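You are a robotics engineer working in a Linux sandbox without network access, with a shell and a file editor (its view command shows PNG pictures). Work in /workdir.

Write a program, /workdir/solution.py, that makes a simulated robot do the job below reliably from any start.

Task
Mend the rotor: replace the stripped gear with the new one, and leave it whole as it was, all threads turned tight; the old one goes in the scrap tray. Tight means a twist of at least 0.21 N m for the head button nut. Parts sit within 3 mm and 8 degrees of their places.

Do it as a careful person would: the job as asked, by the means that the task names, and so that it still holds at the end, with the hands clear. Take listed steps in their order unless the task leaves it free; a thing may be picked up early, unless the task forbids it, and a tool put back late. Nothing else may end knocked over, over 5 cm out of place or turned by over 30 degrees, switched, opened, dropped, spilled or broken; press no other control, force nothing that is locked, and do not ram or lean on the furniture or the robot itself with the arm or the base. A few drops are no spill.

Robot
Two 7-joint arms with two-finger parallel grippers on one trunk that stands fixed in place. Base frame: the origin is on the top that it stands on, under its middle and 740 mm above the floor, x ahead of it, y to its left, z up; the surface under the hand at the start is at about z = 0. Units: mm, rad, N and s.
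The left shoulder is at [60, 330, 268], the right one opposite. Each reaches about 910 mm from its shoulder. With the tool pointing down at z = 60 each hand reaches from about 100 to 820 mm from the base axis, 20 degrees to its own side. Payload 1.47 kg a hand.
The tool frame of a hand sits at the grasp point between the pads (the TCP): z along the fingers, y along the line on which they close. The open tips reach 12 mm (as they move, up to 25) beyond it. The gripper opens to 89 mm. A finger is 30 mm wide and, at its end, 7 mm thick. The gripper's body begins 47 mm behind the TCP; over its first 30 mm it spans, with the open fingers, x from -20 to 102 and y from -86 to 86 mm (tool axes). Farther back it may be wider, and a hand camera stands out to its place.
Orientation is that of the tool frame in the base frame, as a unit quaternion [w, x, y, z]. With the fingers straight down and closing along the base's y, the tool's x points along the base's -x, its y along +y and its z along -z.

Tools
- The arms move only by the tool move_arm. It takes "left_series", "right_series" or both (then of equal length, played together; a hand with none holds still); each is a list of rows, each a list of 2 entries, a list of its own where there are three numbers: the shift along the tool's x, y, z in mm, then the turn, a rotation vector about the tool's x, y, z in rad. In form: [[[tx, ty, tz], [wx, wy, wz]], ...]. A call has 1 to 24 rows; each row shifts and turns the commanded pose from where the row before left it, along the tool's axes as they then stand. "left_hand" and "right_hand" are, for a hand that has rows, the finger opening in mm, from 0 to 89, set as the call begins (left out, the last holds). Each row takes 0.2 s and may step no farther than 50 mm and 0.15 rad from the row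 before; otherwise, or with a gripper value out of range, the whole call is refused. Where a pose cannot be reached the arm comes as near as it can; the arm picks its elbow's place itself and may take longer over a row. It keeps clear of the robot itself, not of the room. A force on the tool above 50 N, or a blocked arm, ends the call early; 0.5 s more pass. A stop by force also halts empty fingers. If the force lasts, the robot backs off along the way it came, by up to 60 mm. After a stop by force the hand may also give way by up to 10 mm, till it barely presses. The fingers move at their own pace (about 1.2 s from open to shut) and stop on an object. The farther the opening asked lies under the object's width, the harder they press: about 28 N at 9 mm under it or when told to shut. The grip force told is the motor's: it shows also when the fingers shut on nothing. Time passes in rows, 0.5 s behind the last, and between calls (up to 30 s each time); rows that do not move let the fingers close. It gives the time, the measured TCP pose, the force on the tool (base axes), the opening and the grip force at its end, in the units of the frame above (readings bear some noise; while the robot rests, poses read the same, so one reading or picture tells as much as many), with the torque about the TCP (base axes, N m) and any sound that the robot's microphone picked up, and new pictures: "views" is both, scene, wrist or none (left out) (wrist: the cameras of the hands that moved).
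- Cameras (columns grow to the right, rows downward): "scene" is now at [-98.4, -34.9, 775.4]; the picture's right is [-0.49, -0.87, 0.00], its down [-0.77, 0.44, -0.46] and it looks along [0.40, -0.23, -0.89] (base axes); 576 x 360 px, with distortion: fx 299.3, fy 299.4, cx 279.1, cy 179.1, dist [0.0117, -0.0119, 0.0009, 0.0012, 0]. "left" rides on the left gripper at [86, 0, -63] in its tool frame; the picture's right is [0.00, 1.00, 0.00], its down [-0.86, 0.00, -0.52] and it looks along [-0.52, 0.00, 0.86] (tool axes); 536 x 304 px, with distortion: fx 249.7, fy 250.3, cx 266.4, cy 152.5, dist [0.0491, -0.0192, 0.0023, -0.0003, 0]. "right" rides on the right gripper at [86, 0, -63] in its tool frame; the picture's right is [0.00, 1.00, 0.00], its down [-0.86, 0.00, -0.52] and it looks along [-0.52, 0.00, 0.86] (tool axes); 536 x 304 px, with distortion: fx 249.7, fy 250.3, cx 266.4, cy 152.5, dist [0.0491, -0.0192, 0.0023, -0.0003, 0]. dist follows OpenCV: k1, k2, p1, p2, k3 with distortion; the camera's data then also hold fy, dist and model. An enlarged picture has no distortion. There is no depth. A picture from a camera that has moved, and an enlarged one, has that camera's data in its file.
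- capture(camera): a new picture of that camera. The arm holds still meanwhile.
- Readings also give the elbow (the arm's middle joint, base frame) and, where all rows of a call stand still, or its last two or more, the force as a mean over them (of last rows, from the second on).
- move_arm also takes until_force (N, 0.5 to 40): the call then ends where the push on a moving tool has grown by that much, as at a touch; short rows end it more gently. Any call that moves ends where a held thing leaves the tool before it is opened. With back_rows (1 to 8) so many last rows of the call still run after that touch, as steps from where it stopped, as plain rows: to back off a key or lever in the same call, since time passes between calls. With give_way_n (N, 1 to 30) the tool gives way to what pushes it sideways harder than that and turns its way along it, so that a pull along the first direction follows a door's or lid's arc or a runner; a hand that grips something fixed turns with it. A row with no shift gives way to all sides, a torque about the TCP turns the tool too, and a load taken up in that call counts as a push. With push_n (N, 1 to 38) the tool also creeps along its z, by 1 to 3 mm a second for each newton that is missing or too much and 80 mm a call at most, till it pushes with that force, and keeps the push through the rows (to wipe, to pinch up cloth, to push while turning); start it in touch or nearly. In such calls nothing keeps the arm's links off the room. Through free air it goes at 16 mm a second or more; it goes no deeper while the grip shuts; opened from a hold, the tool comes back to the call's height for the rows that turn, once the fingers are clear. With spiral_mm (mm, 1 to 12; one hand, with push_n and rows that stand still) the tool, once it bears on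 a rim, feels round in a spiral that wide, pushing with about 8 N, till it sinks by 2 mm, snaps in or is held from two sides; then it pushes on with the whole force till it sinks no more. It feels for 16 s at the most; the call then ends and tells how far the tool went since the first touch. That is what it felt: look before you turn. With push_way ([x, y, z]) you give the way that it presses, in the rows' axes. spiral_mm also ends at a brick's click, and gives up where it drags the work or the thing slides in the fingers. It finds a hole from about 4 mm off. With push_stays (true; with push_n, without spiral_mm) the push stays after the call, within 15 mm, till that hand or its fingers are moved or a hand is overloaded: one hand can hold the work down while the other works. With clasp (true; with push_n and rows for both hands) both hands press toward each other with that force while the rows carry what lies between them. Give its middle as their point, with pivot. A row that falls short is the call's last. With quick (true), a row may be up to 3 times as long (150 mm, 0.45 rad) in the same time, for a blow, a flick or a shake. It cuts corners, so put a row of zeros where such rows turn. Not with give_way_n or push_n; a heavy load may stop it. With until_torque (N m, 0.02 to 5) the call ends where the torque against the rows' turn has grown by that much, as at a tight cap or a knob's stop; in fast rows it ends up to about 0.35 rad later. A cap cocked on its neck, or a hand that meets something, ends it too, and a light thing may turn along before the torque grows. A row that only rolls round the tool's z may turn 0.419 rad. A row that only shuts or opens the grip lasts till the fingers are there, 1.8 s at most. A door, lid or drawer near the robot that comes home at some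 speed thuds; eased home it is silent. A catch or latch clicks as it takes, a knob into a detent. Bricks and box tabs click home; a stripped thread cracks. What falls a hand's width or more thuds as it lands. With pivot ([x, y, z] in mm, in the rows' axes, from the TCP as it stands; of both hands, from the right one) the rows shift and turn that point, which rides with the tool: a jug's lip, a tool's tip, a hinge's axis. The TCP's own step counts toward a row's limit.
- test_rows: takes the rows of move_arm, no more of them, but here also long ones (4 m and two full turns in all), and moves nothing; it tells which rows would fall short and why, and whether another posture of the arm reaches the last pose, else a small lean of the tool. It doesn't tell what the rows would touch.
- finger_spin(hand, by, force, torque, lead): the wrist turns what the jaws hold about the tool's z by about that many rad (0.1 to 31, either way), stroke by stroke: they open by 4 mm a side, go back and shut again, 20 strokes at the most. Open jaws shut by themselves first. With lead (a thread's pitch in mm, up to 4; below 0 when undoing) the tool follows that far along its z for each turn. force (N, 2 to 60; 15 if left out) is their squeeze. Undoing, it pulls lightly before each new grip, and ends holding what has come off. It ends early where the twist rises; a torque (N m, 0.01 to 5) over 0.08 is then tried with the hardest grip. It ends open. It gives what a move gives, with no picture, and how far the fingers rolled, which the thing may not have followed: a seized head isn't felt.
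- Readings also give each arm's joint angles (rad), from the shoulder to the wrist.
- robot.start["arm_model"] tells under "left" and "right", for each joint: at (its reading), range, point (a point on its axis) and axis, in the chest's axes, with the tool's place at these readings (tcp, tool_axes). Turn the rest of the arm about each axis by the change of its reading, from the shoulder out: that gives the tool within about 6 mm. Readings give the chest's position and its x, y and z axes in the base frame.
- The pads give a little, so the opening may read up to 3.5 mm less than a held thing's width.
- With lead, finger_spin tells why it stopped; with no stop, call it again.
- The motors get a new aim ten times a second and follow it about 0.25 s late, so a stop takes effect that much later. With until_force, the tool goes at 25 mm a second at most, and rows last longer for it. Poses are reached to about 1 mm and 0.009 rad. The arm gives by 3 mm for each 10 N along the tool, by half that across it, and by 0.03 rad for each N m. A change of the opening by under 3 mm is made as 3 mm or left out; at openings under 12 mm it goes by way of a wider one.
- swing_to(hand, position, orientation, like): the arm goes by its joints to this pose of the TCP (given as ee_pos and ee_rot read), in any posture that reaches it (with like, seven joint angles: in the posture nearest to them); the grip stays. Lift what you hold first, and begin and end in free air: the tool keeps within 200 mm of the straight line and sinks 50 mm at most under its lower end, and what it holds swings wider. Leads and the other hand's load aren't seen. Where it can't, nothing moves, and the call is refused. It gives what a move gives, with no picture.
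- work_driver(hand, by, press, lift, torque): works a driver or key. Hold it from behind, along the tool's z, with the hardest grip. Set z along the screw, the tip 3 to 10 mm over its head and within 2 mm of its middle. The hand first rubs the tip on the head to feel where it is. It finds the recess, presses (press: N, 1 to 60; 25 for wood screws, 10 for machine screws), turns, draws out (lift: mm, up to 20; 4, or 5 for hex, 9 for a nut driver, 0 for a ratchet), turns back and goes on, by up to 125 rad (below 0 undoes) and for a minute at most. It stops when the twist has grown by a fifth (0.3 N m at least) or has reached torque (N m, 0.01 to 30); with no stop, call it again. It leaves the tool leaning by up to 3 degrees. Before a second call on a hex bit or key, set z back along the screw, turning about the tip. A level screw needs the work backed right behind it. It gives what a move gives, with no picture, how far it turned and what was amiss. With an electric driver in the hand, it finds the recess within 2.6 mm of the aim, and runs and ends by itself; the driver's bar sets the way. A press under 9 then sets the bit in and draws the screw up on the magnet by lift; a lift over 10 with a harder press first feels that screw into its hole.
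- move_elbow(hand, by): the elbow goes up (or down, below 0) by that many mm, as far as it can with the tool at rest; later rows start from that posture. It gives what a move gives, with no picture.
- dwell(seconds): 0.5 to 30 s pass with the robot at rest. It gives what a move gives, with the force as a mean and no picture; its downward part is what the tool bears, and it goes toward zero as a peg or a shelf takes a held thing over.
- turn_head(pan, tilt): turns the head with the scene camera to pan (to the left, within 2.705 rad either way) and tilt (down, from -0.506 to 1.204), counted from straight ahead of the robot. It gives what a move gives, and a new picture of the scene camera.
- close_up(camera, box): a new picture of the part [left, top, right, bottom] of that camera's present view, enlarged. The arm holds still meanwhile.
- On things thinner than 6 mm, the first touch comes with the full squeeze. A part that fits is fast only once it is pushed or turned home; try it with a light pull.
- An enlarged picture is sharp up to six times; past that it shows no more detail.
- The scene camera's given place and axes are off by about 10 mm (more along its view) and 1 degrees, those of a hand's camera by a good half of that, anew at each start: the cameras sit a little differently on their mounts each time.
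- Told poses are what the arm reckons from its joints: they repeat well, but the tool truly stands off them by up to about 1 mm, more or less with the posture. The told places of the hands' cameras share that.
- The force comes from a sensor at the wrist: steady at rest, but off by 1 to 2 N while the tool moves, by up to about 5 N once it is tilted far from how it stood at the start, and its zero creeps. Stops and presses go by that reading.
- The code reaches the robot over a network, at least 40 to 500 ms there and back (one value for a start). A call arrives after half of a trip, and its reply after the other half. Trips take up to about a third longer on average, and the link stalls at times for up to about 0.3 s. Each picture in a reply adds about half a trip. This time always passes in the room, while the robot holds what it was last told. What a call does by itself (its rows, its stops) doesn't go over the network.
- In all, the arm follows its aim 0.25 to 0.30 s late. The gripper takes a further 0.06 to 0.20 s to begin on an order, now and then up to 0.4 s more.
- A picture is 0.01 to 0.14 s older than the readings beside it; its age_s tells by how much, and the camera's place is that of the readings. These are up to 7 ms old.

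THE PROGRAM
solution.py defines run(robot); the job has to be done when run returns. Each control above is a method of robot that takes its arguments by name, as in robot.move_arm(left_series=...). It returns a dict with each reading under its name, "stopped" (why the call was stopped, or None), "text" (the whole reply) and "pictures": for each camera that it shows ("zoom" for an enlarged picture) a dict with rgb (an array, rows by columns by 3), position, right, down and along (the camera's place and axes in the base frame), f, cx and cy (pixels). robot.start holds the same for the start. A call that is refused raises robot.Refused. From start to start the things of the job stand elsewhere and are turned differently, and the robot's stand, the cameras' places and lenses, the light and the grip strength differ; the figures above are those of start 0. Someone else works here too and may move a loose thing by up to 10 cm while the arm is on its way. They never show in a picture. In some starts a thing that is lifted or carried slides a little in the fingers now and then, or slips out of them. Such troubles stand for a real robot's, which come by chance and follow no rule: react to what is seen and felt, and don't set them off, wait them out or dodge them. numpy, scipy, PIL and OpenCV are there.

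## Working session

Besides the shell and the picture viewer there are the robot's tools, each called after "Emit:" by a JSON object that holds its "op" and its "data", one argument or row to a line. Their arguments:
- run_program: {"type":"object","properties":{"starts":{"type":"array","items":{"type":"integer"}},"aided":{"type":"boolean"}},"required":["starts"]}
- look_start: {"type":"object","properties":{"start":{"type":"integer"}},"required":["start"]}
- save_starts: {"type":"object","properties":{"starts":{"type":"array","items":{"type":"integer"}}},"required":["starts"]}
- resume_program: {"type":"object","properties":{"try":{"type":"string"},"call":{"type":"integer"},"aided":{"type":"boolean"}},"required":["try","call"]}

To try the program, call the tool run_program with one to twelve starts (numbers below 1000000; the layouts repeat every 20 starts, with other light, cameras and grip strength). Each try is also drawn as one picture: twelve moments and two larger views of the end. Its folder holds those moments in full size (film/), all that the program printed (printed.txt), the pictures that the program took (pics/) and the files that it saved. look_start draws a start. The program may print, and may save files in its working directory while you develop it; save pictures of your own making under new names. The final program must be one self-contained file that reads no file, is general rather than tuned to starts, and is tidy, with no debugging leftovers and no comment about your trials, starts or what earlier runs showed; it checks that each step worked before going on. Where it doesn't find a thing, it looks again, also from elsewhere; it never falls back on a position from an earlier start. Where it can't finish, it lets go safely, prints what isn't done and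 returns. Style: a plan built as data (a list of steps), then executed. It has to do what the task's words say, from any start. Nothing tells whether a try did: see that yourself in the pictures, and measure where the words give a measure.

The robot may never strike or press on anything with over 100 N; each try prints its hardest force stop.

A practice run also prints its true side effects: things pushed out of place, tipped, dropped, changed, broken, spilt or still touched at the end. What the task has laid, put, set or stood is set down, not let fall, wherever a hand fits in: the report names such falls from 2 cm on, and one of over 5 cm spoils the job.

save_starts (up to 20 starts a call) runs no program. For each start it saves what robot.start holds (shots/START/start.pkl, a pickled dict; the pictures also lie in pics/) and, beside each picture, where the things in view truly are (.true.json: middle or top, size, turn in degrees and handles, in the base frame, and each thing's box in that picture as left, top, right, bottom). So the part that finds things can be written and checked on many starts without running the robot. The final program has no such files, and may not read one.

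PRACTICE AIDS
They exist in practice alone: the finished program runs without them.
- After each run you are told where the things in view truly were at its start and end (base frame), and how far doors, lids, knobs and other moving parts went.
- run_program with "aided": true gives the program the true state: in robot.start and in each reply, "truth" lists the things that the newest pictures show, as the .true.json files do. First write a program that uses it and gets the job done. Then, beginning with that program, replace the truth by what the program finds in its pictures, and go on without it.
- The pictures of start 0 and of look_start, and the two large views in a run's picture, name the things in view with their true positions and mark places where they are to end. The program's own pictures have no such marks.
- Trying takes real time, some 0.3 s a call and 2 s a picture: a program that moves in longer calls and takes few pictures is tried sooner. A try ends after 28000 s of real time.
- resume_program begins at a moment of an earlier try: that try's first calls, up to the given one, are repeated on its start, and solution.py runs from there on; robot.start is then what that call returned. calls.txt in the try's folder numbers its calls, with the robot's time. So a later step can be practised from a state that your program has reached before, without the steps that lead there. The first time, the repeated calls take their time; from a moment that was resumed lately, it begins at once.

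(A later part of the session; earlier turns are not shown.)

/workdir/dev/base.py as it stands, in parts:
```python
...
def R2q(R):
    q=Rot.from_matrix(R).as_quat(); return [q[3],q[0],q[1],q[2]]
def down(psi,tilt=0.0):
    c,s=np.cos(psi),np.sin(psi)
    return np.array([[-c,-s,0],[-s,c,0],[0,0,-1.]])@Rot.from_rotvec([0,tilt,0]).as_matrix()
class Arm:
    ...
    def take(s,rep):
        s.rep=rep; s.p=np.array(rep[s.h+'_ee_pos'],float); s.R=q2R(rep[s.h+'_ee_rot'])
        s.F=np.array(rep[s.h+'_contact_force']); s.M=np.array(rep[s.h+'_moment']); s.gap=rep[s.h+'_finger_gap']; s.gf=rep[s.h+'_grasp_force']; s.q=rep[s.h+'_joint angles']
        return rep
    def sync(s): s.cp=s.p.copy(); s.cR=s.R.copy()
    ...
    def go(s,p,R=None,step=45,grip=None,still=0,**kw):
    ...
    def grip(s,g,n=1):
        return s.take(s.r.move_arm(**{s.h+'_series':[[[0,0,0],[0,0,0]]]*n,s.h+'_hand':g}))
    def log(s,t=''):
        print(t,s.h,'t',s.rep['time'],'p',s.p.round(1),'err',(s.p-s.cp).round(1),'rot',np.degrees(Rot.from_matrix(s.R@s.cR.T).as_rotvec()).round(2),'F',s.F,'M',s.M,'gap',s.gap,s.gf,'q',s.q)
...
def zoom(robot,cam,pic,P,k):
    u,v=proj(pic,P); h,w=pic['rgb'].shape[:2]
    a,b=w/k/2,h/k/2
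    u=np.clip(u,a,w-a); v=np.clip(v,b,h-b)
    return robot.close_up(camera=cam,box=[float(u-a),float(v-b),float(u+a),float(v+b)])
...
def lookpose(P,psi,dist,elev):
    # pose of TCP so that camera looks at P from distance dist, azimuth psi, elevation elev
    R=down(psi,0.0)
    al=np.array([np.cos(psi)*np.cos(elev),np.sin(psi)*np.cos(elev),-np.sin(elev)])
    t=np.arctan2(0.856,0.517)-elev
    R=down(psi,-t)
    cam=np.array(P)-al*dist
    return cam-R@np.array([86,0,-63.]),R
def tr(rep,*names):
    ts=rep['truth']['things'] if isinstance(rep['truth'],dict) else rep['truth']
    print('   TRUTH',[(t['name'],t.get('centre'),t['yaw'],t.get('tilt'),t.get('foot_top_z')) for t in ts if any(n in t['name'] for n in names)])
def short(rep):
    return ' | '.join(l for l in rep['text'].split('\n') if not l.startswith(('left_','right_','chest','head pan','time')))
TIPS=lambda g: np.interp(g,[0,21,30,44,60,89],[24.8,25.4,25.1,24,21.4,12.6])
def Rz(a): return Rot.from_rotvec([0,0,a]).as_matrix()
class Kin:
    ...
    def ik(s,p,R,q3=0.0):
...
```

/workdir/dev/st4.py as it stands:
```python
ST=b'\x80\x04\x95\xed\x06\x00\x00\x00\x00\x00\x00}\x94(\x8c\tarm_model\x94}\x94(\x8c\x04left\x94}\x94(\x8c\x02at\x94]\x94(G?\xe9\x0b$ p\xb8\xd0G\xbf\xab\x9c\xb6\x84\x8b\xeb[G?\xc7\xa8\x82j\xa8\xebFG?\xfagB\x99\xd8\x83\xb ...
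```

View /workdir/pics/a.png

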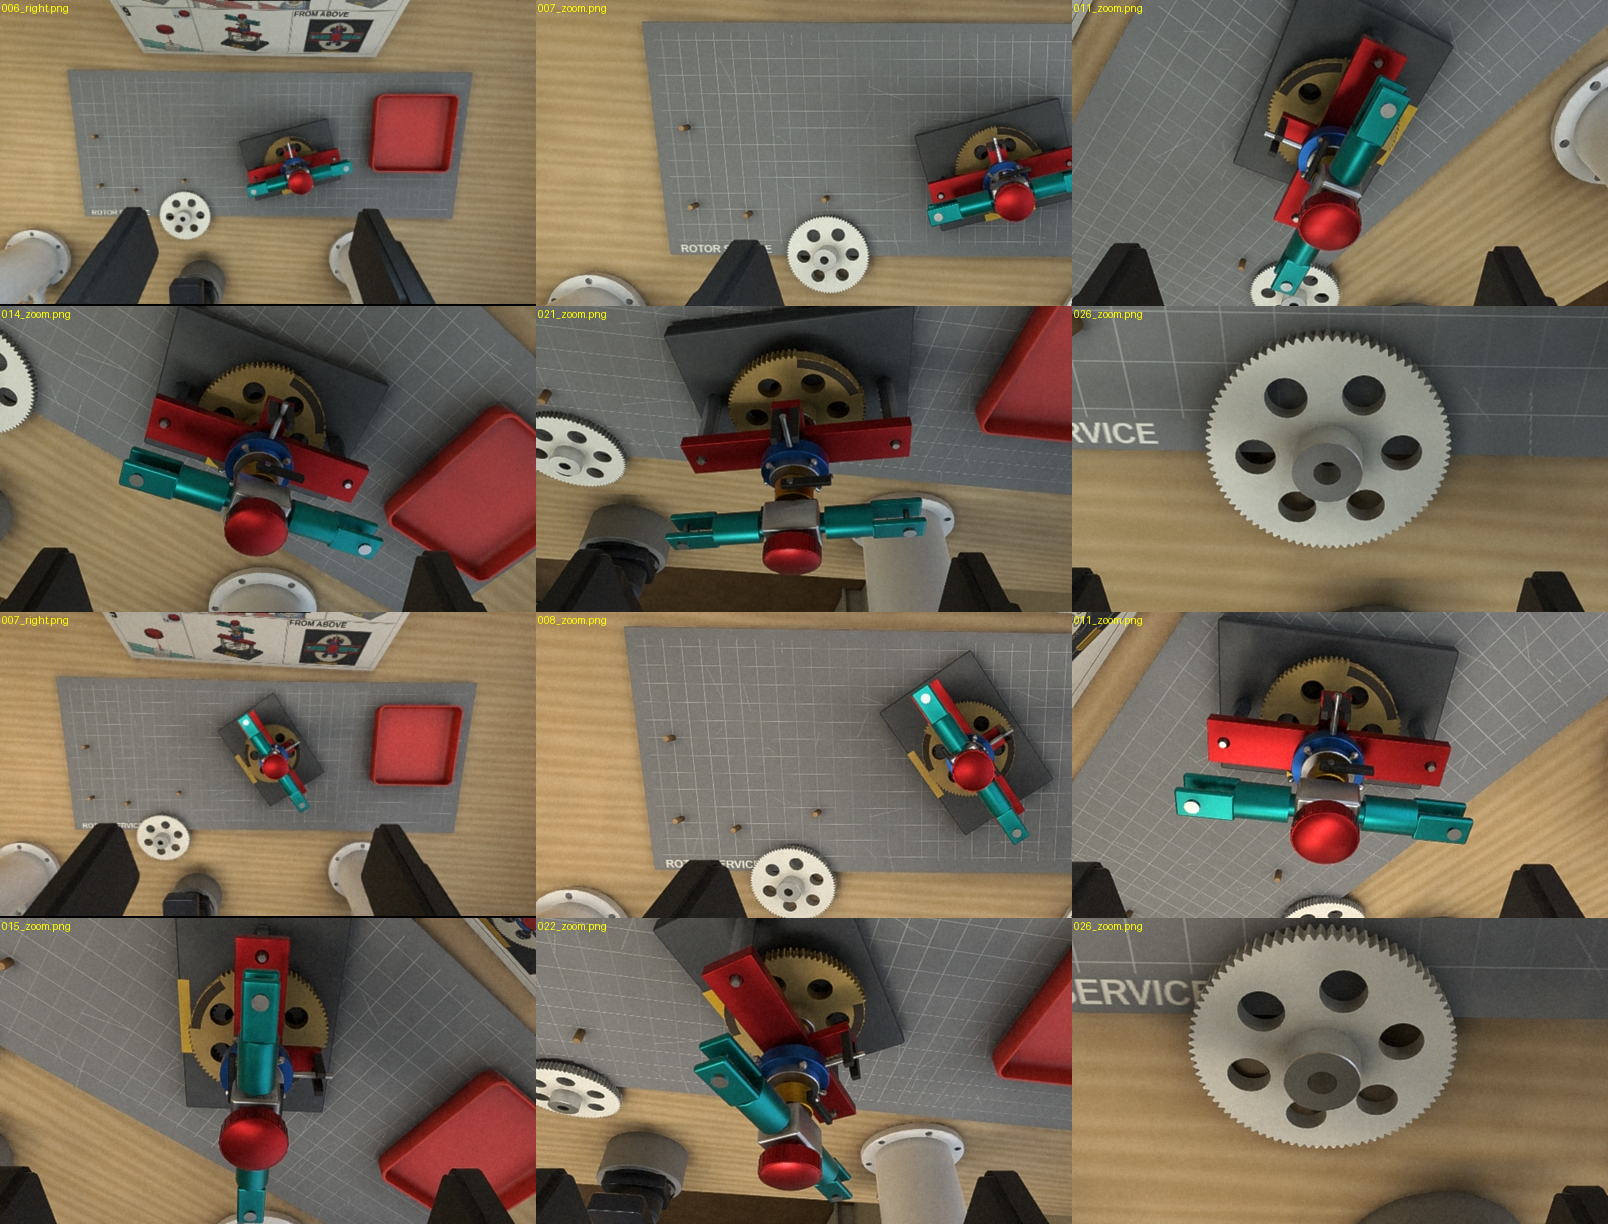

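```bash
cd /workdir; cat > dev/exp.py <<'EOF'
import builtins
LOG=open('log.txt','w')
def print(*a):
    builtins.print(*a,file=LOG); LOG.flush()
def _log(s,t=''):
    print(t,'t',s.rep['time'],'p',s.p.round(1),'e',(s.p-s.cp).round(1),'F',s.F,'M',s.M,'gap',s.gap)
Arm.log=_log
T32=-np.radians(32)
#        X  ztip foot dpsi tilt w x0 open
G={'nut':(0,159.5,155,-np.pi/2,0,32,0,46),'hub':(0,138,135,0,0,24,0,40),'driver':(0,119.5,117,0,0,31,0,46),'swashp':(0,99.5,93,-np.pi/2,0,44,0,56),'bridge':(-35,80.5,79,0,0,30,0,46),'collar':(0,69.5,65,-np.pi/2,T32,21,9,36),'stripped':(0,56,43,-np.pi/2,T32,28,9,42)}
def pose(name,xy,yw,z=None):
    X,ztip,foot,dpsi,tilt,w,x0,op=G[name]
    if z is not None: ztip=ztip-foot+z
    R=down(yw+dpsi,tilt); c=np.array([xy[0],xy[1],ztip])+Rz(yw)@[X,0,0]
    return c-R@[x0,0,TIPS(w)],R
def shot(robot,P,k,tag=''):
    pic=robot.capture(camera='right')['pictures']['right']
    r=zoom(robot,'right',pic,P,k)
    r2=dict(r['pictures']['zoom']); r2['rep']={k:v for k,v in r.items() if k not in('pictures','text')}
    pickle.dump(r2,open('s_%s.pkl'%tag,'wb'))
    return r
PARK={'nut':[400,-30],'hub':[395,130],'driver':[335,-20],'swashp':[265,-40],'bridge':[315,95],'collar':[250,100],'stripped':[320,-400]}
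EOF
cat > dev/e3.py <<'EOF'
def run(robot):
    L=Arm(robot,'left'); A=Arm(robot,'right'); K=Kin(robot.start,'right')
    m=np.array([268,-181,0.]); yaw=np.radians(-75)
    L.go([L.p[0],L.p[1],max(L.p[2],380)]); L.go([330,480,400],down(0.6))
    def swing(p,R):
        q,e=K.ik(np.array(p,float),R,0.2)
        A.take(robot.swing_to(hand='right',position=list(map(float,p)),orientation=R2q(R),like=list(q))); A.sync(); A.go(p,R)
    A.go([330,-330,400],down(1.0))
    az=np.arctan2(m[1]+330,m[0]-60)
    for i,(d,el) in enumerate(((-1.5,59),(0,59),(1.5,59),(-0.5,40))):
        p,R=lookpose([m[0],m[1],100],az+np.pi+d,260,np.radians(el)); 
        if i==0: swing(p,R)
        else: A.go(p,R)
        shot(robot,[m[0],m[1],95],1.6,'cal%d'%i)
    psi0=az+np.pi-1.4
    swing([m[0],m[1],230],down(psi0)); A.grip(46); shot(robot,[m[0],m[1],160],3,'nut_on')
    z=184.5
    for i in range(16):
        A.go([m[0],m[1],z],down(psi0)); A.grip(20); A.log('grip'); print(A.q)
        if i==0:
            for j in range(1,9):
                A.go(A.cp,down(psi0+0.02*j),still=2); A.log('brk')
        rows=A.rows(A.cp,down(psi0+2.8),astep=0.4)
        rows=[[[0,0,-0.8*2.8/6.283/len(rows)],[0,0,r[1][2]]] for r in rows]
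        rep=A.take(robot.move_arm(right_series=rows)); A.cR=down(psi0+2.8); z+=0.356; A.cp[2]=z; A.log('turned'); print(A.q,rep['stopped'])
        if i>=10:
            rep=A.go(A.cp+[0,0,4],until_force=5); A.log('pull')
            if not rep['stopped']: break
        A.grip(40)
        rows=A.rows(A.cp,down(psi0),astep=0.4); rows=[[[0,0,0],[0,0,r[1][2]]] for r in rows]
        A.take(robot.move_arm(right_series=rows)); A.cR=down(psi0)
    def park(name,p,R,opening):
        A.go([p[0],p[1],A.cp[2]],R); A.go(p+[0,0,8]); A.log('above')
        A.go(p-[0,0,6],until_force=2); A.log('down')
        A.grip(opening); A.log('open'); A.go(A.cp+[0,0,50])
        r=shot(robot,list(PARK[name])+[20],{'hub':1.2,'bridge':1.2,'stripped':1.3}.get(name,3),name+'_park'); tr(r,name)
        A.go([A.cp[0],A.cp[1],240])
    A.go(A.cp+[0,0,25]); r=shot(robot,[m[0],m[1],180],2,'nut_held'); tr(r,'nut','mast'); A.go(A.cp+[0,0,25])
    p,R=pose('nut',PARK['nut'],yaw,9); park('nut',p,R,46)
    for name in list(G)[1:]:
        X,ztip,foot,dpsi,tilt,w,x0,op=G[name]
        p,R=pose(name,m,yaw)
        swing([p[0],p[1],240],R); A.grip(op); shot(robot,[m[0],m[1],ztip],1.5,name+'_on')
        A.go(p+[0,0,25],step=25); A.go(p,step=10,until_force=4); A.log('at '+name)
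        A.grip(w-10); A.log('grip')
        A.go(A.cp+[0,0,178-foot],step=8); A.log('lift'); 
        r=shot(robot,[m[0],m[1],178],{'hub':1,'bridge':1.2,'stripped':1}.get(name,2),name+'_held'); tr(r,name,'mast')
        A.go([A.cp[0],A.cp[1],240])
        p,R=pose(name,PARK[name],yaw,13 if name=='stripped' else 9)
        park(name,p,R,op)
    for i,(d,el) in enumerate(((-1.5,59),(0,59),(1.5,59),(-0.5,30))):
        p,R=lookpose([m[0],m[1],100],az+np.pi+d,260,np.radians(el)); 
        if i==0: swing(p,R)
        else: A.go(p,R)
        shot(robot,[m[0],m[1],95],1.6,'bare%d'%i)
    shot(robot,[m[0],m[1],148],6,'tip')
    p,R=lookpose([280,-130,9],np.pi,480,np.radians(80)); swing(p,R); shot(robot,[280,70,9],1.6,'over')
EOF
cat dev/base.py dev/exp.py dev/e3.py > solution.py
```

```text
(no output)
```

Emit:
{"op": "run_program", "data": {
  "starts": [3],
  "aided": true
}}

```text
start 3: the program ran to its end; ended at 320 s after 258 calls; force stops 0; side effects: none; picture: runs/010_start3/film.png
truly, at the start (base frame, mm): mast stand middle [268.0, -181.0, 88.0], turned -75.0 degrees; tail drive gear middle [268.0, -181.0, 39.0], turned -75.0 degrees; new gear middle [154.0, 25.0, 20.0], turned 33.0 degrees; bearing bridge middle [280.0, -177.0, 96.0], turned -75.0 degrees; swashplate middle [279.0, -178.0, 105.0], turned -75.0 degrees; swash driver middle [268.0, -181.0, 124.0], turned -75.0 degrees; rotor hub middle [268.0, -181.0, 145.0], turned -75.0 degrees; head button nut middle [268.0, -181.0, 163.0], turned -75.0 degrees; stripped gear middle [268.0, -181.0, 54.0], turned -75.0 degrees; scrap top [320.0, -400.0, 13.0], turned -90.0 degrees; rotor leaflet middle [555.0, -123.0, 133.0], turned -91.0 degrees; grey kit board middle [290.0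, -140.0, 11.0], turned -90.0 degrees; scrap tray middle [320.0, -400.0, 22.0], turned -90.0 degrees
truly, at the end (base frame, mm): mast stand middle [268.0, -181.0, 88.0], turned -75.0 degrees; tail drive gear middle [268.0, -181.0, 39.0], turned -75.0 degrees; new gear middle [154.0, 25.0, 20.0], turned 33.0 degrees; shaft collar middle [249.0, 101.0, 16.0], turned -75.0 degrees; bearing bridge middle [327.0, 98.0, 26.0], turned -75.0 degrees; swashplate middle [276.0, -37.0, 21.0], turned -75.0 degrees; swash driver middle [335.0, -21.0, 16.0], turned -75.0 degrees; rotor hub middle [395.0, 130.0, 19.0], turned -75.0 degrees; head button nut middle [399.0, -29.0, 17.0], turned 70.0 degrees; stripped gear middle [320.0, -401.0, 24.0], turned -75.0 degrees; scrap top [320.0, -400.0, 13.0], turned -90.0 degrees; grey kit board middle [290.0, -140.0, 11.0], turned -90.0 degrees; rotor leaflet middle [555.0, -123.0, 133.0], turned -91.0 degrees
```

```bash
cd /workdir; ls runs/010_start3; grep -v '^STOP\|^stop\|^above' runs/010_start3/log.txt | cut -c1-170 | sed -n '1,16p;44,120p'
```

```text
calls.txt
film
film.png
log.txt
pics
printed.txt
s_bare0.pkl
s_bare1.pkl
s_bare2.pkl
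s_bare3.pkl
s_bridge_held.pkl
s_bridge_on.pkl
s_bridge_park.pkl
s_cal0.pkl
s_cal1.pkl
s_cal2.pkl
s_cal3.pkl
s_collar_held.pkl
s_collar_on.pkl
s_collar_park.pkl
s_driver_held.pkl
s_driver_on.pkl
s_driver_park.pkl
s_hub_held.pkl
s_hub_on.pkl
s_hub_park.pkl
s_nut_held.pkl
s_nut_on.pkl
s_nut_park.pkl
s_over.pkl
s_stripped_held.pkl
s_stripped_on.pkl
s_stripped_park.pkl
s_swashp_held.pkl
s_swashp_on.pkl
s_swashp_park.pkl
s_tip.pkl
solution.py
grip t 27.6 p [ 267.8 -181.1  185.3] e [-0.2 -0.1  0.8] F [-0.9 -0.6  0.2] M [-0.02  0.03  0.01] gap 31.8
[0.37, -0.763, 0.236, 2.784, 0.18, 1.117, 1.237]
brk t 28.9 p [ 267.8 -181.1  185.3] e [-0.2 -0.1  0.8] F [-1.  -1.1  2.5] M [ 0.    0.04 -0.06] gap 31.8
brk t 30.1 p [ 267.9 -181.   185.3] e [-0.1  0.   0.8] F [-0.7 -1.1  2.7] M [-0.04  0.06 -0.07] gap 31.8
brk t 31.3 p [ 267.9 -181.   185.3] e [-0.1  0.   0.8] F [-0.7 -1.1  2.8] M [-0.02  0.03 -0.07] gap 31.8
brk t 32.5 p [ 267.9 -181.   185.3] e [-0.1  0.   0.8] F [-0.7 -1.   2.8] M [ 0.    0.05 -0.05] gap 31.8
brk t 33.8 p [ 267.8 -181.   185.3] e [-0.2  0.   0.8] F [-0.9 -0.4  2.8] M [-0.01  0.03 -0.06] gap 31.8
brk t 35.0 p [ 267.8 -181.   185.3] e [-0.2  0.   0.8] F [-0.7 -0.4  3.1] M [ 0.01  0.09 -0.05] gap 31.8
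brk t 36.2 p [ 267.9 -181.   185.3] e [-0.1  0.   0.8] F [-1.  -0.3  2.7] M [ 0.02  0.03 -0.05] gap 31.8
brk t 37.5 p [ 267.9 -181.   185.3] e [-0.1  0.   0.8] F [-0.7 -0.4  2.8] M [ 0.01  0.07 -0.04] gap 31.8
turned t 39.6 p [ 267.7 -180.7  185.8] e [-0.3  0.3  0.9] F [-3.2  2.5  0.5] M [ 0.11  0.07 -0.02] gap 31.8
[1.018, -0.801, -0.368, 2.782, -0.283, 1.138, -1.159] None
grip t 45.1 p [ 268.1 -181.1  185.5] e [ 0.1 -0.1  0.6] F [-0.3 -0.5  0.3] M [ 0.03 -0.01 -0.03] gap 31.1
[0.37, -0.763, 0.23, 2.784, 0.18, 1.117, 1.234]
turned t 47.1 p [ 267.4 -180.4  185.9] e [-0.6  0.6  0.7] F [-3.5  3.   1.1] M [-0.01  0.08 -0.03] gap 31.1
[1.016, -0.799, -0.363, 2.782, -0.281, 1.138, -1.15] None
[1.018, -0.803, -0.361, 2.768, -0.278, 1.157, -1.155] None
grip t 105.7 p [ 267.9 -181.   191.1] e [-0.1  0.   3.4] F [ 0.3  0.4 -0.1] M [-0.06  0.04  0.01] gap 31.4
[0.365, -0.771, 0.232, 2.772, 0.182, 1.136, 1.234]
turned t 107.7 p [ 267.5 -180.7  191.5] e [-0.5  0.3  3.4] F [-0.5  0.3 -0.4] M [-0.02  0.01  0.01] gap 31.4
[1.018, -0.803, -0.358, 2.766, -0.278, 1.161, -1.148] None
grip t 112.8 p [ 267.8 -181.   191.1] e [-0.2  0.   3. ] F [-0.3 -0.4  0.2] M [-0.01  0.04  0.02] gap 30.7
[0.349, -0.775, 0.25, 2.77, 0.192, 1.14, 1.225]
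turned t 115.6 p [ 267.5 -180.8  191.8] e [-0.5  0.2  3.4] F [ 1.3  1.  -2.7] M [-0.03  0.01  0.04] gap 30.7
[1.0, -0.799, -0.34, 2.768, -0.267, 1.155, -1.155] None
pull t 116.7 p [ 267.5 -180.8  191.7] e [0. 0. 0.] F [-0.4 -0.3 -0.2] M [-0.04  0.07  0.04] gap 30.7
grip t 123.0 p [ 268.1 -181.   187.6] e [ 0.1  0.  -0.8] F [-2.  -1.6  0.4] M [-0.08  0.03  0.03] gap 31.8
[0.339, -0.768, 0.262, 2.775, 0.199, 1.129, 1.216]
turned t 125.0 p [ 267.3 -180.6  188. ] e [-0.7  0.4 -0.8] F [-4.   2.1  1. ] M [ 0.05 -0.02 -0.01] gap 31.8
[0.995, -0.792, -0.34, 2.775, -0.264, 1.143, -1.166] None
pull t 126.0 p [ 267.3 -180.6  188. ] e [0. 0. 0.] F [-0.4  0.3  0.1] M [-0.02  0.01  0.05] gap 31.8
grip t 131.5 p [ 268.9 -181.9  188.8] e [ 0.9 -0.9  0. ] F [-1.8 -1.7  0.4] M [-0.06  0.08  0.01] gap 31.4
[0.33, -0.771, 0.262, 2.773, 0.204, 1.133, 1.218]
turned t 133.6 p [ 267.1 -179.6  189.1] e [-0.9  1.4 -0. ] F [-8.8  6.7  1.5] M [ 0.21  0.22 -0.01] gap 31.4
[0.993, -0.792, -0.342, 2.773, -0.257, 1.145, -1.166] None
pull t 134.6 p [ 267.1 -179.7  189.1] e [0. 0. 0.] F [-3.5  3.3  0.2] M [ 0.08  0.03 -0.02] gap 31.4
grip t 140.5 p [ 269.6 -182.6  188.8] e [ 1.6 -1.6 -0.3] F [-1.9 -1.6  0.4] M [-0.06  0.04  0.04] gap 31.1
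[0.325, -0.766, 0.262, 2.772, 0.204, 1.134, 1.218]
turned t 142.6 p [ 267.4 -179.6  189.8] e [-0.6  1.4  0.3] F [-9.7 10.9  0.5] M [0.28 0.27 0.01] gap 31.1
[0.988, -0.785, -0.342, 2.766, -0.244, 1.148, -1.166] None
pull t 143.7 p [ 267.6 -179.8  191.9] e [0. 0. 0.] F [-1.1  2.5 -0.6] M [0.02 0.08 0.01] gap 31.1
grip t 149.0 p [ 268.2 -181.5  189.5] e [ 0.2 -0.5  0. ] F [ 0.4 -0.1  0.1] M [0.01 0.06 0.02] gap 31.8
[0.325, -0.766, 0.26, 2.768, 0.213, 1.141, 1.199]
turned t 151.0 p [ 268.1 -181.5  189.9] e [ 0.1 -0.5  0.1] F [ 0.4  0.1 -0.1] M [-0.01  0.06  0.01] gap 31.8
[0.988, -0.791, -0.347, 2.768, -0.25, 1.152, -1.183] None
pull t 151.9 p [ 268.1 -181.6  194.4] e [ 0.1 -0.6  0.6] F [ 0.3  0.2 -0.8] M [-0.02  0.05  0.01] gap 31.8
   TRUTH [('mast stand', [268.0, -181.0, 88.0], -75.0, 0, [9.0, 166.0]), ('head button nut', [268.0, -182.0, 198.0], 171.0, 2, [189.0, 206.0])]
down t 159.9 p [398.9 -29.5  38.7] e [0. 0. 0.] F [-0.1  0.1  0.5] M [-0.05  0.03  0.01] gap 31.8
open t 161.2 p [398.9 -29.5  38.6] e [ 0.   0.  -0.1] F [ 0.4  0.  -0.1] M [0.   0.07 0.02] gap 45.9
   TRUTH [('head button nut', [399.0, -29.0, 17.0], 70.0, 0, [9.0, 25.0])]
at hub t 171.9 p [ 268.1 -180.8  164. ] e [0.1 0.2 0.7] F [0.  0.1 0. ] M [-0.01  0.    0.02] gap 40.0
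grip t 173.3 p [ 268.  -180.8  164.1] e [0.  0.2 0.8] F [-0.1  0.1 -0.2] M [-0.01  0.    0.02] gap 24.1
lift t 175.1 p [ 267.5 -180.3  206.9] e [-0.5  0.7  0.6] F [ 0.2  0.  -1.3] M [0.   0.03 0.01] gap 24.1
   TRUTH [('mast stand', [268.0, -181.0, 88.0], -75.0, 0, [9.0, 166.0]), ('rotor hub', [268.0, -181.0, 188.0], -75.0, 1, [177.0, 199.0])]
down t 183.0 p [395.8 131.4  38.3] e [0. 0. 0.] F [ 0.5 -0.1 -0.1] M [0.03 0.04 0.02] gap 24.1
open t 184.2 p [395.2 130.4  38.3] e [-0.6 -1.   0. ] F [ 0.2 -0.2 -0.1] M [0.02 0.03 0.02] gap 39.6
   TRUTH [('rotor hub', [395.0, 130.0, 19.0], -75.0, 0, [9.0, 30.0])]
at driver t 194.0 p [ 267.8 -180.7  145.1] e [-0.2  0.3  0.6] F [ 0.5 -0.2 -0.1] M [0.02 0.08 0.02] gap 45.5
grip t 195.2 p [ 267.6 -180.8  144.6] e [-0.4  0.2  0.1] F [ 0.   0.1 -0.3] M [-0.02  0.01  0.01] gap 30.7
lift t 197.4 p [ 267.8 -180.2  205.8] e [-0.2  0.8  0.3] F [ 0.1  0.1 -0.4] M [-0.01  0.03  0.01] gap 30.7
   TRUTH [('mast stand', [268.0, -181.0, 88.0], -75.0, 0, [9.0, 166.0]), ('swash driver', [268.0, -181.0, 185.0], -75.0, 0, [178.0, 192.0])]
down t 203.7 p [334.4 -20.7  36.8] e [0. 0. 0.] F [0.6 0.  0.3] M [0.01 0.09 0.02] gap 30.7
open t 205.0 p [334.4 -20.7  36.8] e [0. 0. 0.] F [ 0.3  0.1 -0.3] M [-0.02  0.05  0.01] gap 45.9
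   TRUTH [('swash driver', [335.0, -21.0, 16.0], -75.0, 0, [9.0, 23.0])]
at swashp t 216.2 p [ 267.1 -181.   123.3] e [-0.9  0.  -0.2] F [ 0.3  0.  -0.1] M [-0.01  0.05  0.02] gap 55.9
grip t 217.6 p [ 267.1 -181.   123.3] e [-0.9  0.  -0.2] F [ 0.3  0.1 -0.1] M [-0.01  0.06  0.02] gap 44.0
lift t 220.4 p [ 267.8 -181.4  208.3] e [-0.2 -0.4 -0.2] F [ 0.1  0.3 -1. ] M [-0.05  0.03  0.01] gap 44.0
   TRUTH [('mast stand', [268.0, -181.0, 88.0], -75.0, 0, [9.0, 166.0]), ('swashplate', [280.0, -178.0, 190.0], -75.0, 0, [178.0, 202.0])]
down t 226.7 p [264.3 -40.6  38.8] e [0. 0. 0.] F [-0.1 -0.2  0.2] M [-0.01  0.04  0.01] gap 44.0
open t 227.9 p [264.3 -40.5  38.7] e [ 0.   0.1 -0.1] F [ 0.3  0.1 -0.6] M [-0.02  0.05  0.02] gap 55.9
   TRUTH [('swashplate', [276.0, -37.0, 21.0], -75.0, 0, [9.0, 33.0])]
at bridge t 239.7 p [ 258.6 -146.9  105.6] e [-0.3  0.3  0. ] F [ 0.1  0.2 -0.2] M [-0.03  0.02  0.02] gap 45.9
grip t 241.3 p [ 258.6 -146.9  105.7] e [-0.3  0.3  0.1] F [0.3 0.1 0.1] M [-0.12 -0.01  0.04] gap 30.0
lift t 244.6 p [ 258.8 -146.9  204.7] e [-0.1  0.3  0.1] F [ 0.3  0.  -1.4] M [0.05 0.05 0.01] gap 30.0
   TRUTH [('mast stand', [268.0, -181.0, 88.0], -75.0, 0, [9.0, 166.0]), ('bearing bridge', [280.0, -178.0, 195.0], -75.0, 0, [178.0, 212.0])]
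down t 251.6 p [305.6 129.2  35.7] e [0. 0. 0.] F [ 0.2  0.2 -0.2] M [0.08 0.04 0.01] gap 30.0
open t 254.1 p [305.6 128.9  34.5] e [ 0.  -0.3 -1.2] F [ 0.2  0.1 -0.3] M [-0.02  0.03  0.01] gap 46.2
   TRUTH [('bearing bridge', [327.0, 98.0, 26.0], -75.0, 0, [9.0, 43.0])]
at collar t 264.1 p [ 272.9 -178.6   95.2] e [-0.7  0.9 -0.6] F [-0.2 -0.4 -0.9] M [0.03 0.05 0.  ] gap 36.3
grip t 265.5 p [ 272.7 -179.3   95.2] e [-0.9  0.2 -0.6] F [ 0.5 -2.8 -0.6] M [-0.03  0.03  0.01] gap 20.7
lift t 269.1 p [ 273.3 -178.9  208. ] e [-0.3  0.6 -0.8] F [-0.1 -0.3 -1.3] M [0.01 0.07 0.  ] gap 20.7
   TRUTH [('mast stand', [268.0, -181.0, 88.0], -75.0, 0, [9.0, 166.0]), ('shaft collar', [268.0, -180.0, 185.0], -75.0, 0, [179.0, 192.0])]
down t 275.5 p [254.3 102.1  39.5] e [0. 0. 0.] F [-0.2 -0.5  0. ] M [0.03 0.02 0.01] gap 20.7
open t 276.7 p [254.3 102.1  39.5] e [0. 0. 0.] F [ 0.  -0.3 -0.5] M [0.03 0.04 0.  ] gap 35.9
   TRUTH [('shaft collar', [249.0, 101.0, 16.0], -75.0, 0, [9.0, 23.0])]
at stripped t 288.1 p [ 272.6 -180.6   81.8] e [-0.9 -1.1 -0.3] F [-0.1 -0.5 -0.8] M [ 0.04  0.05 -0.01] gap 42.2
grip t 289.6 p [ 272.6 -180.2   81.9] e [-0.9 -0.7 -0.2] F [-0.7  1.6 -0.4] M [ 0.07  0.06 -0.01] gap 28.1
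lift t 293.6 p [ 272.  -181.   216.5] e [-1.5 -1.5 -0.6] F [-0.1 -0.2 -1.5] M [0.02 0.06 0.01] gap 28.1
   TRUTH [('mast stand', [268.0, -181.0, 88.0], -75.0, 0, [9.0, 166.0]), ('stripped gear', [268.0, -182.0, 188.0], -75.0, 0, [177.0, 199.0])]
down t 299.3 p [ 323.9 -399.3   51.9] e [0. 0. 0.] F [-0.2 -0.2  0.2] M [ 0.08  0.02 -0.01] gap 28.1
open t 300.5 p [ 323.9 -399.3   51.9] e [0. 0. 0.] F [-0.1 -0.2 -0.8] M [0.01 0.05 0.02] gap 42.5
   TRUTH [('stripped gear', [320.0, -401.0, 24.0], -75.0, 0, [13.0, 35.0])]
```

```bash
cd /workdir; cat > dev/e4.py <<'EOF'
def run(robot):
    st=pickle.loads(ST)
    A=Arm(robot,'right'); K=Kin(st,'right')
    m=np.array([268,-181,0.]); yaw=np.radians(-75)
    def swing(p,R):
        q,e=K.ik(np.array(p,float),R,0.2)
        A.take(robot.swing_to(hand='right',position=list(map(float,p)),orientation=R2q(R),like=list(q))); A.sync(); A.go(p,R)
    def fix(p,R,n=2):
        for i in range(n):
            A.sync(); A.go(p,R)
    def pick(name,xy):
        X,ztip,foot,dpsi,tilt,w,x0,op=G[name]
        p,R=pose(name,xy,yaw,9); swing([p[0],p[1],240],R); A.grip(op); A.go(p+[0,0,30]); A.go(p,step=10); A.grip(w-10); A.log('picked'); off=A.p-p
        A.go([p[0],p[1],240]); return off
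    def probe(tag):
        c=A.cp.copy(); out=[]
        for d in ([1,0,0],[-1,0,0],[0,1,0],[0,-1,0]):
            R=A.cR.copy(); rep=A.go(c+4*np.array(d),step=1,until_force=2.5); A.cR=R; out.append((A.p-c).round(1).tolist()+[bool(rep['stopped'])]+A.F.tolist()); A.go(c)
        print(tag,c.round(1),out)
    def spiral(mm,n,rows=4):
        rep=A.take(robot.move_arm(right_series=[[[0,0,0],[0,0,0]]]*rows,push_n=n,spiral_mm=mm,push_way=list(map(float,A.cR.T@[0,0,-1.])))); A.sync(); A.log('spiral'); print(short(rep))
    # collar
    off=pick('collar',[249.3,101])
    def at(name,z,d=(0,0)): return pose(name,m[:2]+d,yaw,z)
    A.go([at('collar',175)[0][0],at('collar',175)[0][1],240]); fix(*at('collar',172))
    rep=A.go(*at('collar',158),until_force=3); A.log('stub'); probe('stub')
    A.go(*at('collar',157,(1.5,-1))); rep=A.go(*at('collar',100,(1.5,-1)),until_force=3); A.log('desc')
    if rep['stopped']: spiral(3,4)
    r=shot(robot,[m[0],m[1],A.p[2]-25],2,'c1'); tr(r,'collar')
    A.go(*at('collar',141)); probe('square')
    rep=A.go(*at('collar',115),until_force=3); A.log('desc')
    if rep['stopped']: spiral(2,4)
    A.go(*at('collar',110)); probe('round')
    # misses at the round shoulder
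    for d in ((0.8,0),(0,0.8),(-0.8,0),(0,-0.8)):
        A.go(*at('collar',140)); A.go(*at('collar',140,d)); A.log('pre'); rep=A.go(*at('collar',125,d),until_force=5); A.log('d%s'%(d,))
        if rep['stopped']: spiral(2,4)
    A.go(*at('collar',140)); A.go(*at('collar',172))
    # misses at the tip
    for d in ((3.5,0),(0,-4.5)):
        A.go(*at('collar',172,d)); rep=A.go(*at('collar',158,d),until_force=3); A.log('tip%s'%(d,))
        if rep['stopped']: spiral(6,4)
        r=shot(robot,[m[0],m[1],A.p[2]-25],2,'c2'); tr(r,'collar')
        A.go([A.cp[0],A.cp[1],at('collar',172)[0][2]])
    A.go([A.cp[0],A.cp[1],240]); p,R=pose('collar',[250,100],yaw,9); A.go([p[0],p[1],240],R); A.go(p+[0,0,8]); A.go(p-[0,0,6],until_force=2); A.grip(36); A.go([p[0],p[1],240])
    # hub
    off=pick('hub',[395,130]); p,R=at('hub',172); A.go([p[0],p[1],240]); fix(p,R)
    rep=A.go(*at('hub',158),until_force=3); A.log('stub')
    if rep['stopped']: spiral(3,4)
    A.go(*at('hub',158)); probe('hubstub')
    rep=A.go(*at('hub',140),until_force=3); A.log('desc')
    if rep['stopped']: spiral(2,4)
    A.go(*at('hub',142)); probe('hubsquare')
    R=A.cR.copy()
    for s in (1,-1):
        rep=A.go(A.cp,Rz(0.13*s)@R,until_torque=0.08); print('yaw play',np.degrees(Rot.from_matrix(A.R@R.T).as_rotvec()),A.M); A.go(at('hub',142)[0],R)
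    A.go(*at('hub',172))
    for d in ((2,0),(0,-2.5)):
        A.go(*at('hub',172,d)); rep=A.go(*at('hub',158,d),until_force=3); A.log('tip%s'%(d,))
        if rep['stopped']: spiral(4,4)
        r=shot(robot,[m[0],m[1],A.p[2]-25],1,'h2'); tr(r,'hub')
        rep=A.go([A.cp[0],A.cp[1],at('hub',140)[0][2]],until_force=3); A.log('desc')
        if rep['stopped']: spiral(2,4)
        A.go([A.cp[0],A.cp[1],at('hub',172)[0][2]])
    A.go(at('hub',172)[0]); rep=A.go(at('hub',130)[0],until_force=3); A.log('seat')
    if rep['stopped'] and A.p[2]>166: spiral(2,4); rep=A.go(A.cp-[0,0,25],until_force=3); A.log('seat')
    if rep['stopped'] and A.p[2]>166: spiral(2,4); rep=A.go(A.cp-[0,0,25],until_force=3); A.log('seat')
    A.grip(40); A.go([A.cp[0],A.cp[1],240]); r=shot(robot,[m[0],m[1],150],1.5,'h3'); tr(r,'hub')
    off=pick('nut',[399,-29.3]); p,R=at('nut',172); A.go([p[0],p[1],240]); fix(p,R)
EOF
cat dev/base.py dev/st4.py dev/exp.py dev/e4.py > solution.py
```

```text
(no output)
```

Emit:
{"op": "resume_program", "data": {
  "try": "010_start3",
  "call": 258,
  "aided": true
}}

```text
start 3: the program ran to its end; ended at 537 s after 144 calls; force stops 0; side effects: rm button is still touched; picture: runs/011_start3/film.png
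truly, at the start (base frame, mm): mast stand middle [268.0, -181.0, 88.0], turned -75.0 degrees; tail drive gear middle [268.0, -181.0, 39.0], turned -75.0 degrees; new gear middle [154.0, 25.0, 20.0], turned 33.0 degrees; bearing bridge middle [280.0, -177.0, 96.0], turned -75.0 degrees; swashplate middle [279.0, -178.0, 105.0], turned -75.0 degrees; swash driver middle [268.0, -181.0, 124.0], turned -75.0 degrees; rotor hub middle [268.0, -181.0, 145.0], turned -75.0 degrees; head button nut middle [268.0, -181.0, 163.0], turned -75.0 degrees; stripped gear middle [268.0, -181.0, 54.0], turned -75.0 degrees; scrap top [320.0, -400.0, 13.0], turned -90.0 degrees; rotor leaflet middle [555.0, -123.0, 133.0], turned -91.0 degrees; grey kit board middle [290.0, -140.0, 11.0], turned -90.0 degrees; scrap tray middle [320.0, -400.0, 22.0], turned -90.0 degrees
truly, at the end (base frame, mm): mast stand middle [268.0, -181.0, 88.0], turned -75.0 degrees; tail drive gear middle [268.0, -181.0, 39.0], turned -75.0 degrees; new gear middle [154.0, 25.0, 20.0], turned 33.0 degrees; shaft collar middle [249.0, 100.0, 16.0], turned -75.0 degrees; bearing bridge middle [327.0, 98.0, 26.0], turned -75.0 degrees; swashplate middle [276.0, -37.0, 21.0], turned -75.0 degrees; swash driver middle [335.0, -21.0, 16.0], turned -75.0 degrees; rotor hub middle [267.0, -181.0, 145.0], turned -75.0 degrees; head button nut middle [267.0, -182.0, 178.0], turned 70.0 degrees; stripped gear middle [320.0, -401.0, 24.0], turned -75.0 degrees; scrap top [320.0, -400.0, 13.0], turned -90.0 degrees; grey kit board middle [290.0, -140.0, 11.0], turned -90.0 degrees; scrap tray middle [320.0, -400.0, 22.0], turned -90.0 degrees; rotor leaflet middle [555.0, -123.0, 133.0], turned -91.0 degrees
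```

```bash
cd /workdir; grep -v '^STOP\|^stop\|^above' runs/011_start3/log.txt | cut -c1-330
```

```text
picked t 328.3 p [255.7 102.5  39.7] e [ 0.8 -0.  -0.1] F [-0.2 -0.6 -0.3] M [ 0.05  0.   -0.02] gap 20.7
stub t 335.7 p [ 273.6 -179.5  188.3] e [-0.  -0.  -0.5] F [-0.3 -0.3 -1. ] M [0.02 0.02 0.01] gap 20.7
stub [ 273.6 -179.5  188.8] [[3.7, -0.3, -0.1, False, -1.4, -0.4, -1.0], [-2.6, -0.6, -0.2, True, 0.1, 0.4, -1.1], [-0.3, 3.0, -0.3, False, -0.2, -0.6, -1.0], [0.8, -2.8, 0.1, True, 0.0, 0.3, -0.9]]
desc t 348.3 p [ 274.3 -179.9  173.1] e [0. 0. 0.] F [-0.1  0.1 -1.1] M [ 0.08  0.05 -0.04] gap 20.7
spiral t 359.3 p [ 274.7 -179.5  114.4] e [0. 0. 0.] F [-0.3 -0.4 -0.8] M [ 0.04  0.   -0.01] gap 20.7
right joints allow a turn about the tool's z of: [2.793, -3.142] | the right tool went since the first touch: [0.1, 0.3, -50.4]
   TRUTH [('shaft collar', [268.0, -181.0, 90.0], -76.0, 1, [84.0, 97.0])]
square [ 273.6 -179.5  171.8] [[2.1, 0.6, -0.7, True, -0.9, -0.6, -0.8], [-0.0, -0.1, 0.5, True, 0.8, 0.6, -1.0], [-0.2, 0.5, 0.5, True, 0.1, -0.9, -0.8], [0.2, 0.1, 0.2, True, 0.2, 0.3, -1.1]]
desc t 370.6 p [ 274.1 -179.3  158.3] e [0. 0. 0.] F [ 0.5  0.1 -1. ] M [0.03 0.01 0.  ] gap 20.7
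spiral t 383.3 p [ 274.  -179.1  121.6] e [0. 0. 0.] F [ 2.1  1.5 -0.5] M [ 0.03 -0.06  0.02] gap 20.7
right joints allow a turn about the tool's z of: [2.793, -3.142]
round [ 273.6 -179.5  140.8] [[0.7, -0.1, -0.4, True, -0.1, 0.5, -1.0], [0.3, 0.1, -0.3, True, 0.2, 0.2, -1.3], [0.3, 0.5, -0.3, True, 0.4, -0.7, -1.0], [0.4, -0.2, 1.1, True, 0.6, 0.1, -0.9]]
pre t 394.5 p [ 273.1 -179.7  170.3] e [-1.3 -0.2 -0.5] F [ 0.3 -0.5 -0.9] M [ 0.03  0.02 -0.01] gap 20.7
d(0.8, 0) t 395.8 p [ 273.7 -179.4  155.6] e [-0.7  0.1 -0.2] F [ 0.6 -0.2 -1.1] M [ 0.04  0.03 -0.01] gap 20.7
pre t 397.4 p [ 273.4 -178.9  169.9] e [-0.2 -0.2 -0.9] F [ 1.2 -3.4 -1. ] M [-0.07  0.03  0.02] gap 20.7
d(0, 0.8) t 398.7 p [ 273.8 -179.1  156.4] e [ 0.2 -0.4  0.6] F [ 2.2 -2.3 -0.1] M [-0.02 -0.01  0.01] gap 20.7
pre t 400.3 p [ 273.  -179.4  170.6] e [ 0.2  0.1 -0.2] F [ 2.1 -1.6 -1.4] M [-0.01  0.01  0.01] gap 20.7
d(-0.8, 0) t 401.7 p [ 272.8 -179.7  165.1] e [0. 0. 0.] F [ 1.6  0.8 -0.7] M [ 0.06  0.03 -0.03] gap 20.7
spiral t 410.3 p [ 274.3 -179.2  116.2] e [0. 0. 0.] F [ 0.5 -0.1 -1.1] M [ 0.04  0.03 -0.01] gap 20.7
right joints allow a turn about the tool's z of: [2.793, -3.142] | the right tool went since the first touch: [1.0, 0.1, -47.9]
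pre t 412.2 p [ 273.3 -179.6  171.6] e [-0.3  0.7  0.8] F [ 0.3  0.2 -1. ] M [0.   0.09 0.01] gap 20.7
d(0, -0.8) t 413.5 p [ 273.4 -179.5  164.1] e [0. 0. 0.] F [ 0.7  0.  -1.2] M [ 0.05  0.03 -0.01] gap 20.7
spiral t 426.1 p [ 274.1 -179.9  132.8] e [0. 0. 0.] F [1.4 2.1 0.2] M [ 0.08  0.01 -0.02] gap 20.7
right joints allow a turn about the tool's z of: [2.793, -3.142]
tip(3.5, 0) t 429.8 p [ 276.2 -180.2  188.3] e [-0.9 -0.7 -0.5] F [-0.2 -0.7 -1.2] M [ 0.07  0.05 -0.03] gap 20.7
   TRUTH [('shaft collar', [270.0, -182.0, 164.0], -75.0, 2, [157.0, 172.0])]
tip(0, -4.5) t 432.9 p [ 272.7 -184.8  196.5] e [0. 0. 0.] F [ 0.1 -0.7 -1.3] M [ 0.06  0.11 -0.04] gap 20.7
spiral t 438.0 p [ 273.2 -182.9  183.3] e [0. 0. 0.] F [ 0.1  0.1 -0.1] M [ 0.03  0.08 -0.02] gap 20.7
right joints allow a turn about the tool's z of: [2.967, -3.316] | the right tool went since the first touch: [0.3, 1.9, -13.0] | stopped in row 4 (right hand): it sank and bears again, or is held from two sides; the commanded pose is now the measured one
   TRUTH [('shaft collar', [267.0, -184.0, 160.0], -75.0, 2, [152.0, 167.0])]
picked t 457.0 p [395.2 130.1  36.1] e [ 0.2  0.1 -1.2] F [ 0.  -0.1 -0.3] M [0.   0.   0.01] gap 24.1
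stub t 465.4 p [ 267.5 -181.8  185.7] e [-0.5 -0.8 -0.6] F [-0.3 -0.1 -1.6] M [ 0.02 -0.05  0.01] gap 24.1
hubstub [ 268.  -181.   186.3] [[1.1, -0.8, -0.1, True, -0.8, -0.4, -1.5], [-1.9, 0.3, -0.5, True, 0.6, 0.1, -1.3], [-0.1, 2.9, 0.0, True, -0.4, -0.4, -1.4], [0.1, -3.2, -0.1, True, -0.3, 0.9, -1.7]]
desc t 477.3 p [ 267.8 -180.7  168.4] e [-0.2  0.3  0.1] F [-0.2  0.2 -1.4] M [-0.04 -0.02  0.02] gap 24.1
hubsquare [ 268.  -181.   170.3] [[0.0, -0.2, 0.5, True, -0.7, 0.0, -1.9], [-0.8, 0.2, -0.7, True, 0.0, 0.0, -1.5], [-0.1, 0.4, 0.2, True, -0.9, -0.5, -1.1], [0.1, -0.6, 0.4, True, -1.4, 0.1, -1.3]]
yaw play [-0.32158573 -0.04233756  7.01590185] [-0.12  0.07 -0.03]
yaw play [-0.41263713  0.02747918 -7.61980389] [-0.08  0.1   0.09]
tip(2, 0) t 492.4 p [ 271.7 -180.8  193.2] e [0. 0. 0.] F [-0.1  0.8 -0.4] M [-0.05  0.    0.01] gap 24.1
spiral t 499.6 p [ 268.  -181.3  162.3] e [0. 0. 0.] F [-0.1  0.2 -0.1] M [-0.06  0.02  0.02] gap 24.1
right joints allow a turn about the tool's z of: [5.061, -2.967] | the right tool went since the first touch: [-2.4, -0.4, -30.9] | stopped in row 4 (right hand): it sank and bears again, or is held from two sides; the commanded pose is now the measured one
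   TRUTH [('rotor hub', [268.0, -181.0, 145.0], -75.0, 1, [135.0, 156.0])]
desc t 500.8 p [ 267.8 -181.7  167.8] e [-0.2 -0.4 -0.5] F [ 0.2  0.1 -1.7] M [-0.01 -0.01  0.  ] gap 24.1
tip(0, -2.5) t 503.7 p [ 268.1 -183.9  186.2] e [ 0.1 -0.4 -0.1] F [-0.1  0.3 -1.6] M [-0.06 -0.01  0.02] gap 24.1
   TRUTH [('rotor hub', [268.0, -184.0, 169.0], -75.0, 0, [159.0, 180.0])]
desc t 505.3 p [ 268.1 -182.6  178.6] e [0. 0. 0.] F [-0.9  2.6 -0.9] M [0.04 0.01 0.01] gap 24.1
spiral t 509.6 p [ 267.7 -181.2  162.2] e [0. 0. 0.] F [-0.6  0.1 -0.2] M [-0.03 -0.06  0.01] gap 24.1
right joints allow a turn about the tool's z of: [5.061, -2.967] | the right tool went since the first touch: [-0.4, 1.5, -16.2] | stopped in row 4 (right hand): it sank and bears again, or is held from two sides; the commanded pose is now the measured one
seat t 513.1 p [ 267.9 -180.9  177.1] e [0. 0. 0.] F [-0.6  0.1 -1.3] M [-0.04 -0.03  0.02] gap 24.1
spiral t 518.7 p [ 267.  -180.7  162.2] e [0. 0. 0.] F [1.1 0.2 0.5] M [-0.06 -0.04  0.02] gap 24.1
right joints allow a turn about the tool's z of: [5.061, -2.967] | the right tool went since the first touch: [-0.9, 0.0, 0.0] | stopped in row 4 (right hand): it sank and bears again, or is held from two sides; the commanded pose is now the measured one
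seat t 519.7 p [ 267.  -180.5  162.2] e [0. 0. 0.] F [-0.4 -0.3  0.3] M [-0.02 -0.02  0.02] gap 24.1
   TRUTH [('rotor hub', [267.0, -181.0, 145.0], -75.0, 0, [135.0, 156.0])]
picked t 530.8 p [398.6 -29.5  38.9] e [-0.4 -0.2  0.5] F [-0.1  0.1  0. ] M [-0.03 -0.01  0.01] gap 31.8
```

```bash
cd /workdir; cat > dev/e5.py <<'EOF'
def run(robot):
    st=pickle.loads(ST)
    A=Arm(robot,'right'); K=Kin(st,'right')
    m=np.array([267.7,-181,0.]); yaw=np.radians(-75)
    def swing(p,R):
        q,e=K.ik(np.array(p,float),R,0.2)
        A.take(robot.swing_to(hand='right',position=list(map(float,p)),orientation=R2q(R),like=list(q))); A.sync(); A.go(p,R)
    def pick(name,xy):
        X,ztip,foot,dpsi,tilt,w,x0,op=G[name]
        p,R=pose(name,xy,yaw,9); swing([p[0],p[1],240],R); A.grip(op); A.go(p+[0,0,50]); shot(robot,list(xy)+[20],{'hub':1.2,'bridge':1.2,'stripped':1.3}.get(name,3),name+'_re')
        A.sync(); A.go(p+[0,0,20],R); A.go(p,step=10); A.grip(w-10); A.log('picked '+name)
        A.go([p[0],p[1],240])
    def spiral(mm,n,rows=4):
        R=A.cR; rep=A.take(robot.move_arm(right_series=[[[0,0,0],[0,0,0]]]*rows,push_n=n,spiral_mm=mm,push_way=list(map(float,A.cR.T@[0,0,-1.])))); A.sync(); A.log('spiral'); print(short(rep)[60:])
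    for name,xy in (('stripped',[154,25]),('collar',[249.3,101]),('bridge',[315.3,95]),('swashp',[264.4,-40.2]),('driver',[335,-21]),('hub',[395,130]),('nut',[399,-29.3])):
        pick(name,xy); foot=G[name][2]
        p,R=pose(name,m,yaw,172); A.go([p[0],p[1],240],R); A.sync(); A.go(p,R); zo=p[2]-172
        if name=='stripped': shot(robot,[m[0],m[1],178],1,'new_held')
        for i in range(6):
            rep=A.go([A.cp[0],A.cp[1],zo+foot-3],until_force=4); A.log('desc foot %.1f'%(A.p[2]-zo))
            if A.p[2]-zo<foot+1 or (name=='nut' and A.p[2]-zo<162): break
            spiral(4 if A.p[2]-zo>150 else 2,4)
            if A.p[2]-zo<foot+1 or (name=='nut' and A.p[2]-zo<162): break
        if name=='nut': break
        A.grip(G[name][7]); A.go([A.cp[0],A.cp[1],240]); r=shot(robot,[m[0],m[1],foot+10],1.5,name+'_back'); tr(r,'new gear' if name=='stripped' else name)
    az=np.arctan2(m[1]+330,m[0]-60); psi1=az+np.pi+1.2
    xy=A.p[:2].copy(); z=A.p[2]
    psi=yaw-np.pi/2+2*np.pi
    def roll(a,dz=0,step=0.4,**kw):
        n=int(np.ceil(abs(a)/step)); rep=A.take(robot.move_arm(right_series=[[[0,0,dz/n],[0,0,a/n]]]*n,**kw)); A.sync(); return rep
    roll(psi-psi1,push_n=3); A.log('back turn')
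    for i in range(22):
        rep=roll(2.4,push_n=3,until_torque=0.12); A.log('stroke'); print(rep['stopped'],A.q); tr(rep,'nut')
        if rep['stopped']: break
        A.grip(40); roll(-2.4); A.go([xy[0],xy[1],A.p[2]],down(psi1)); A.grip(20)
    r=shot(robot,[m[0],m[1],165],2,'tight'); tr(r,'nut')
    for i in range(40):
        rep=A.take(robot.move_arm(right_series=[[[0,0,0],[0,0,0.02 if i<15 else 0.05]]]+[[[0,0,0],[0,0,0]]]*2)); print(i,round(np.degrees(np.arctan2(-A.R[1,0],-A.R[0,0])),1),A.F,A.M,short(rep)[60:])
    r=shot(robot,[m[0],m[1],165],2,'tight2'); tr(r,'nut')
EOF
cat dev/base.py dev/st4.py dev/exp.py dev/e5.py > solution.py
```

```text
(no output)
```

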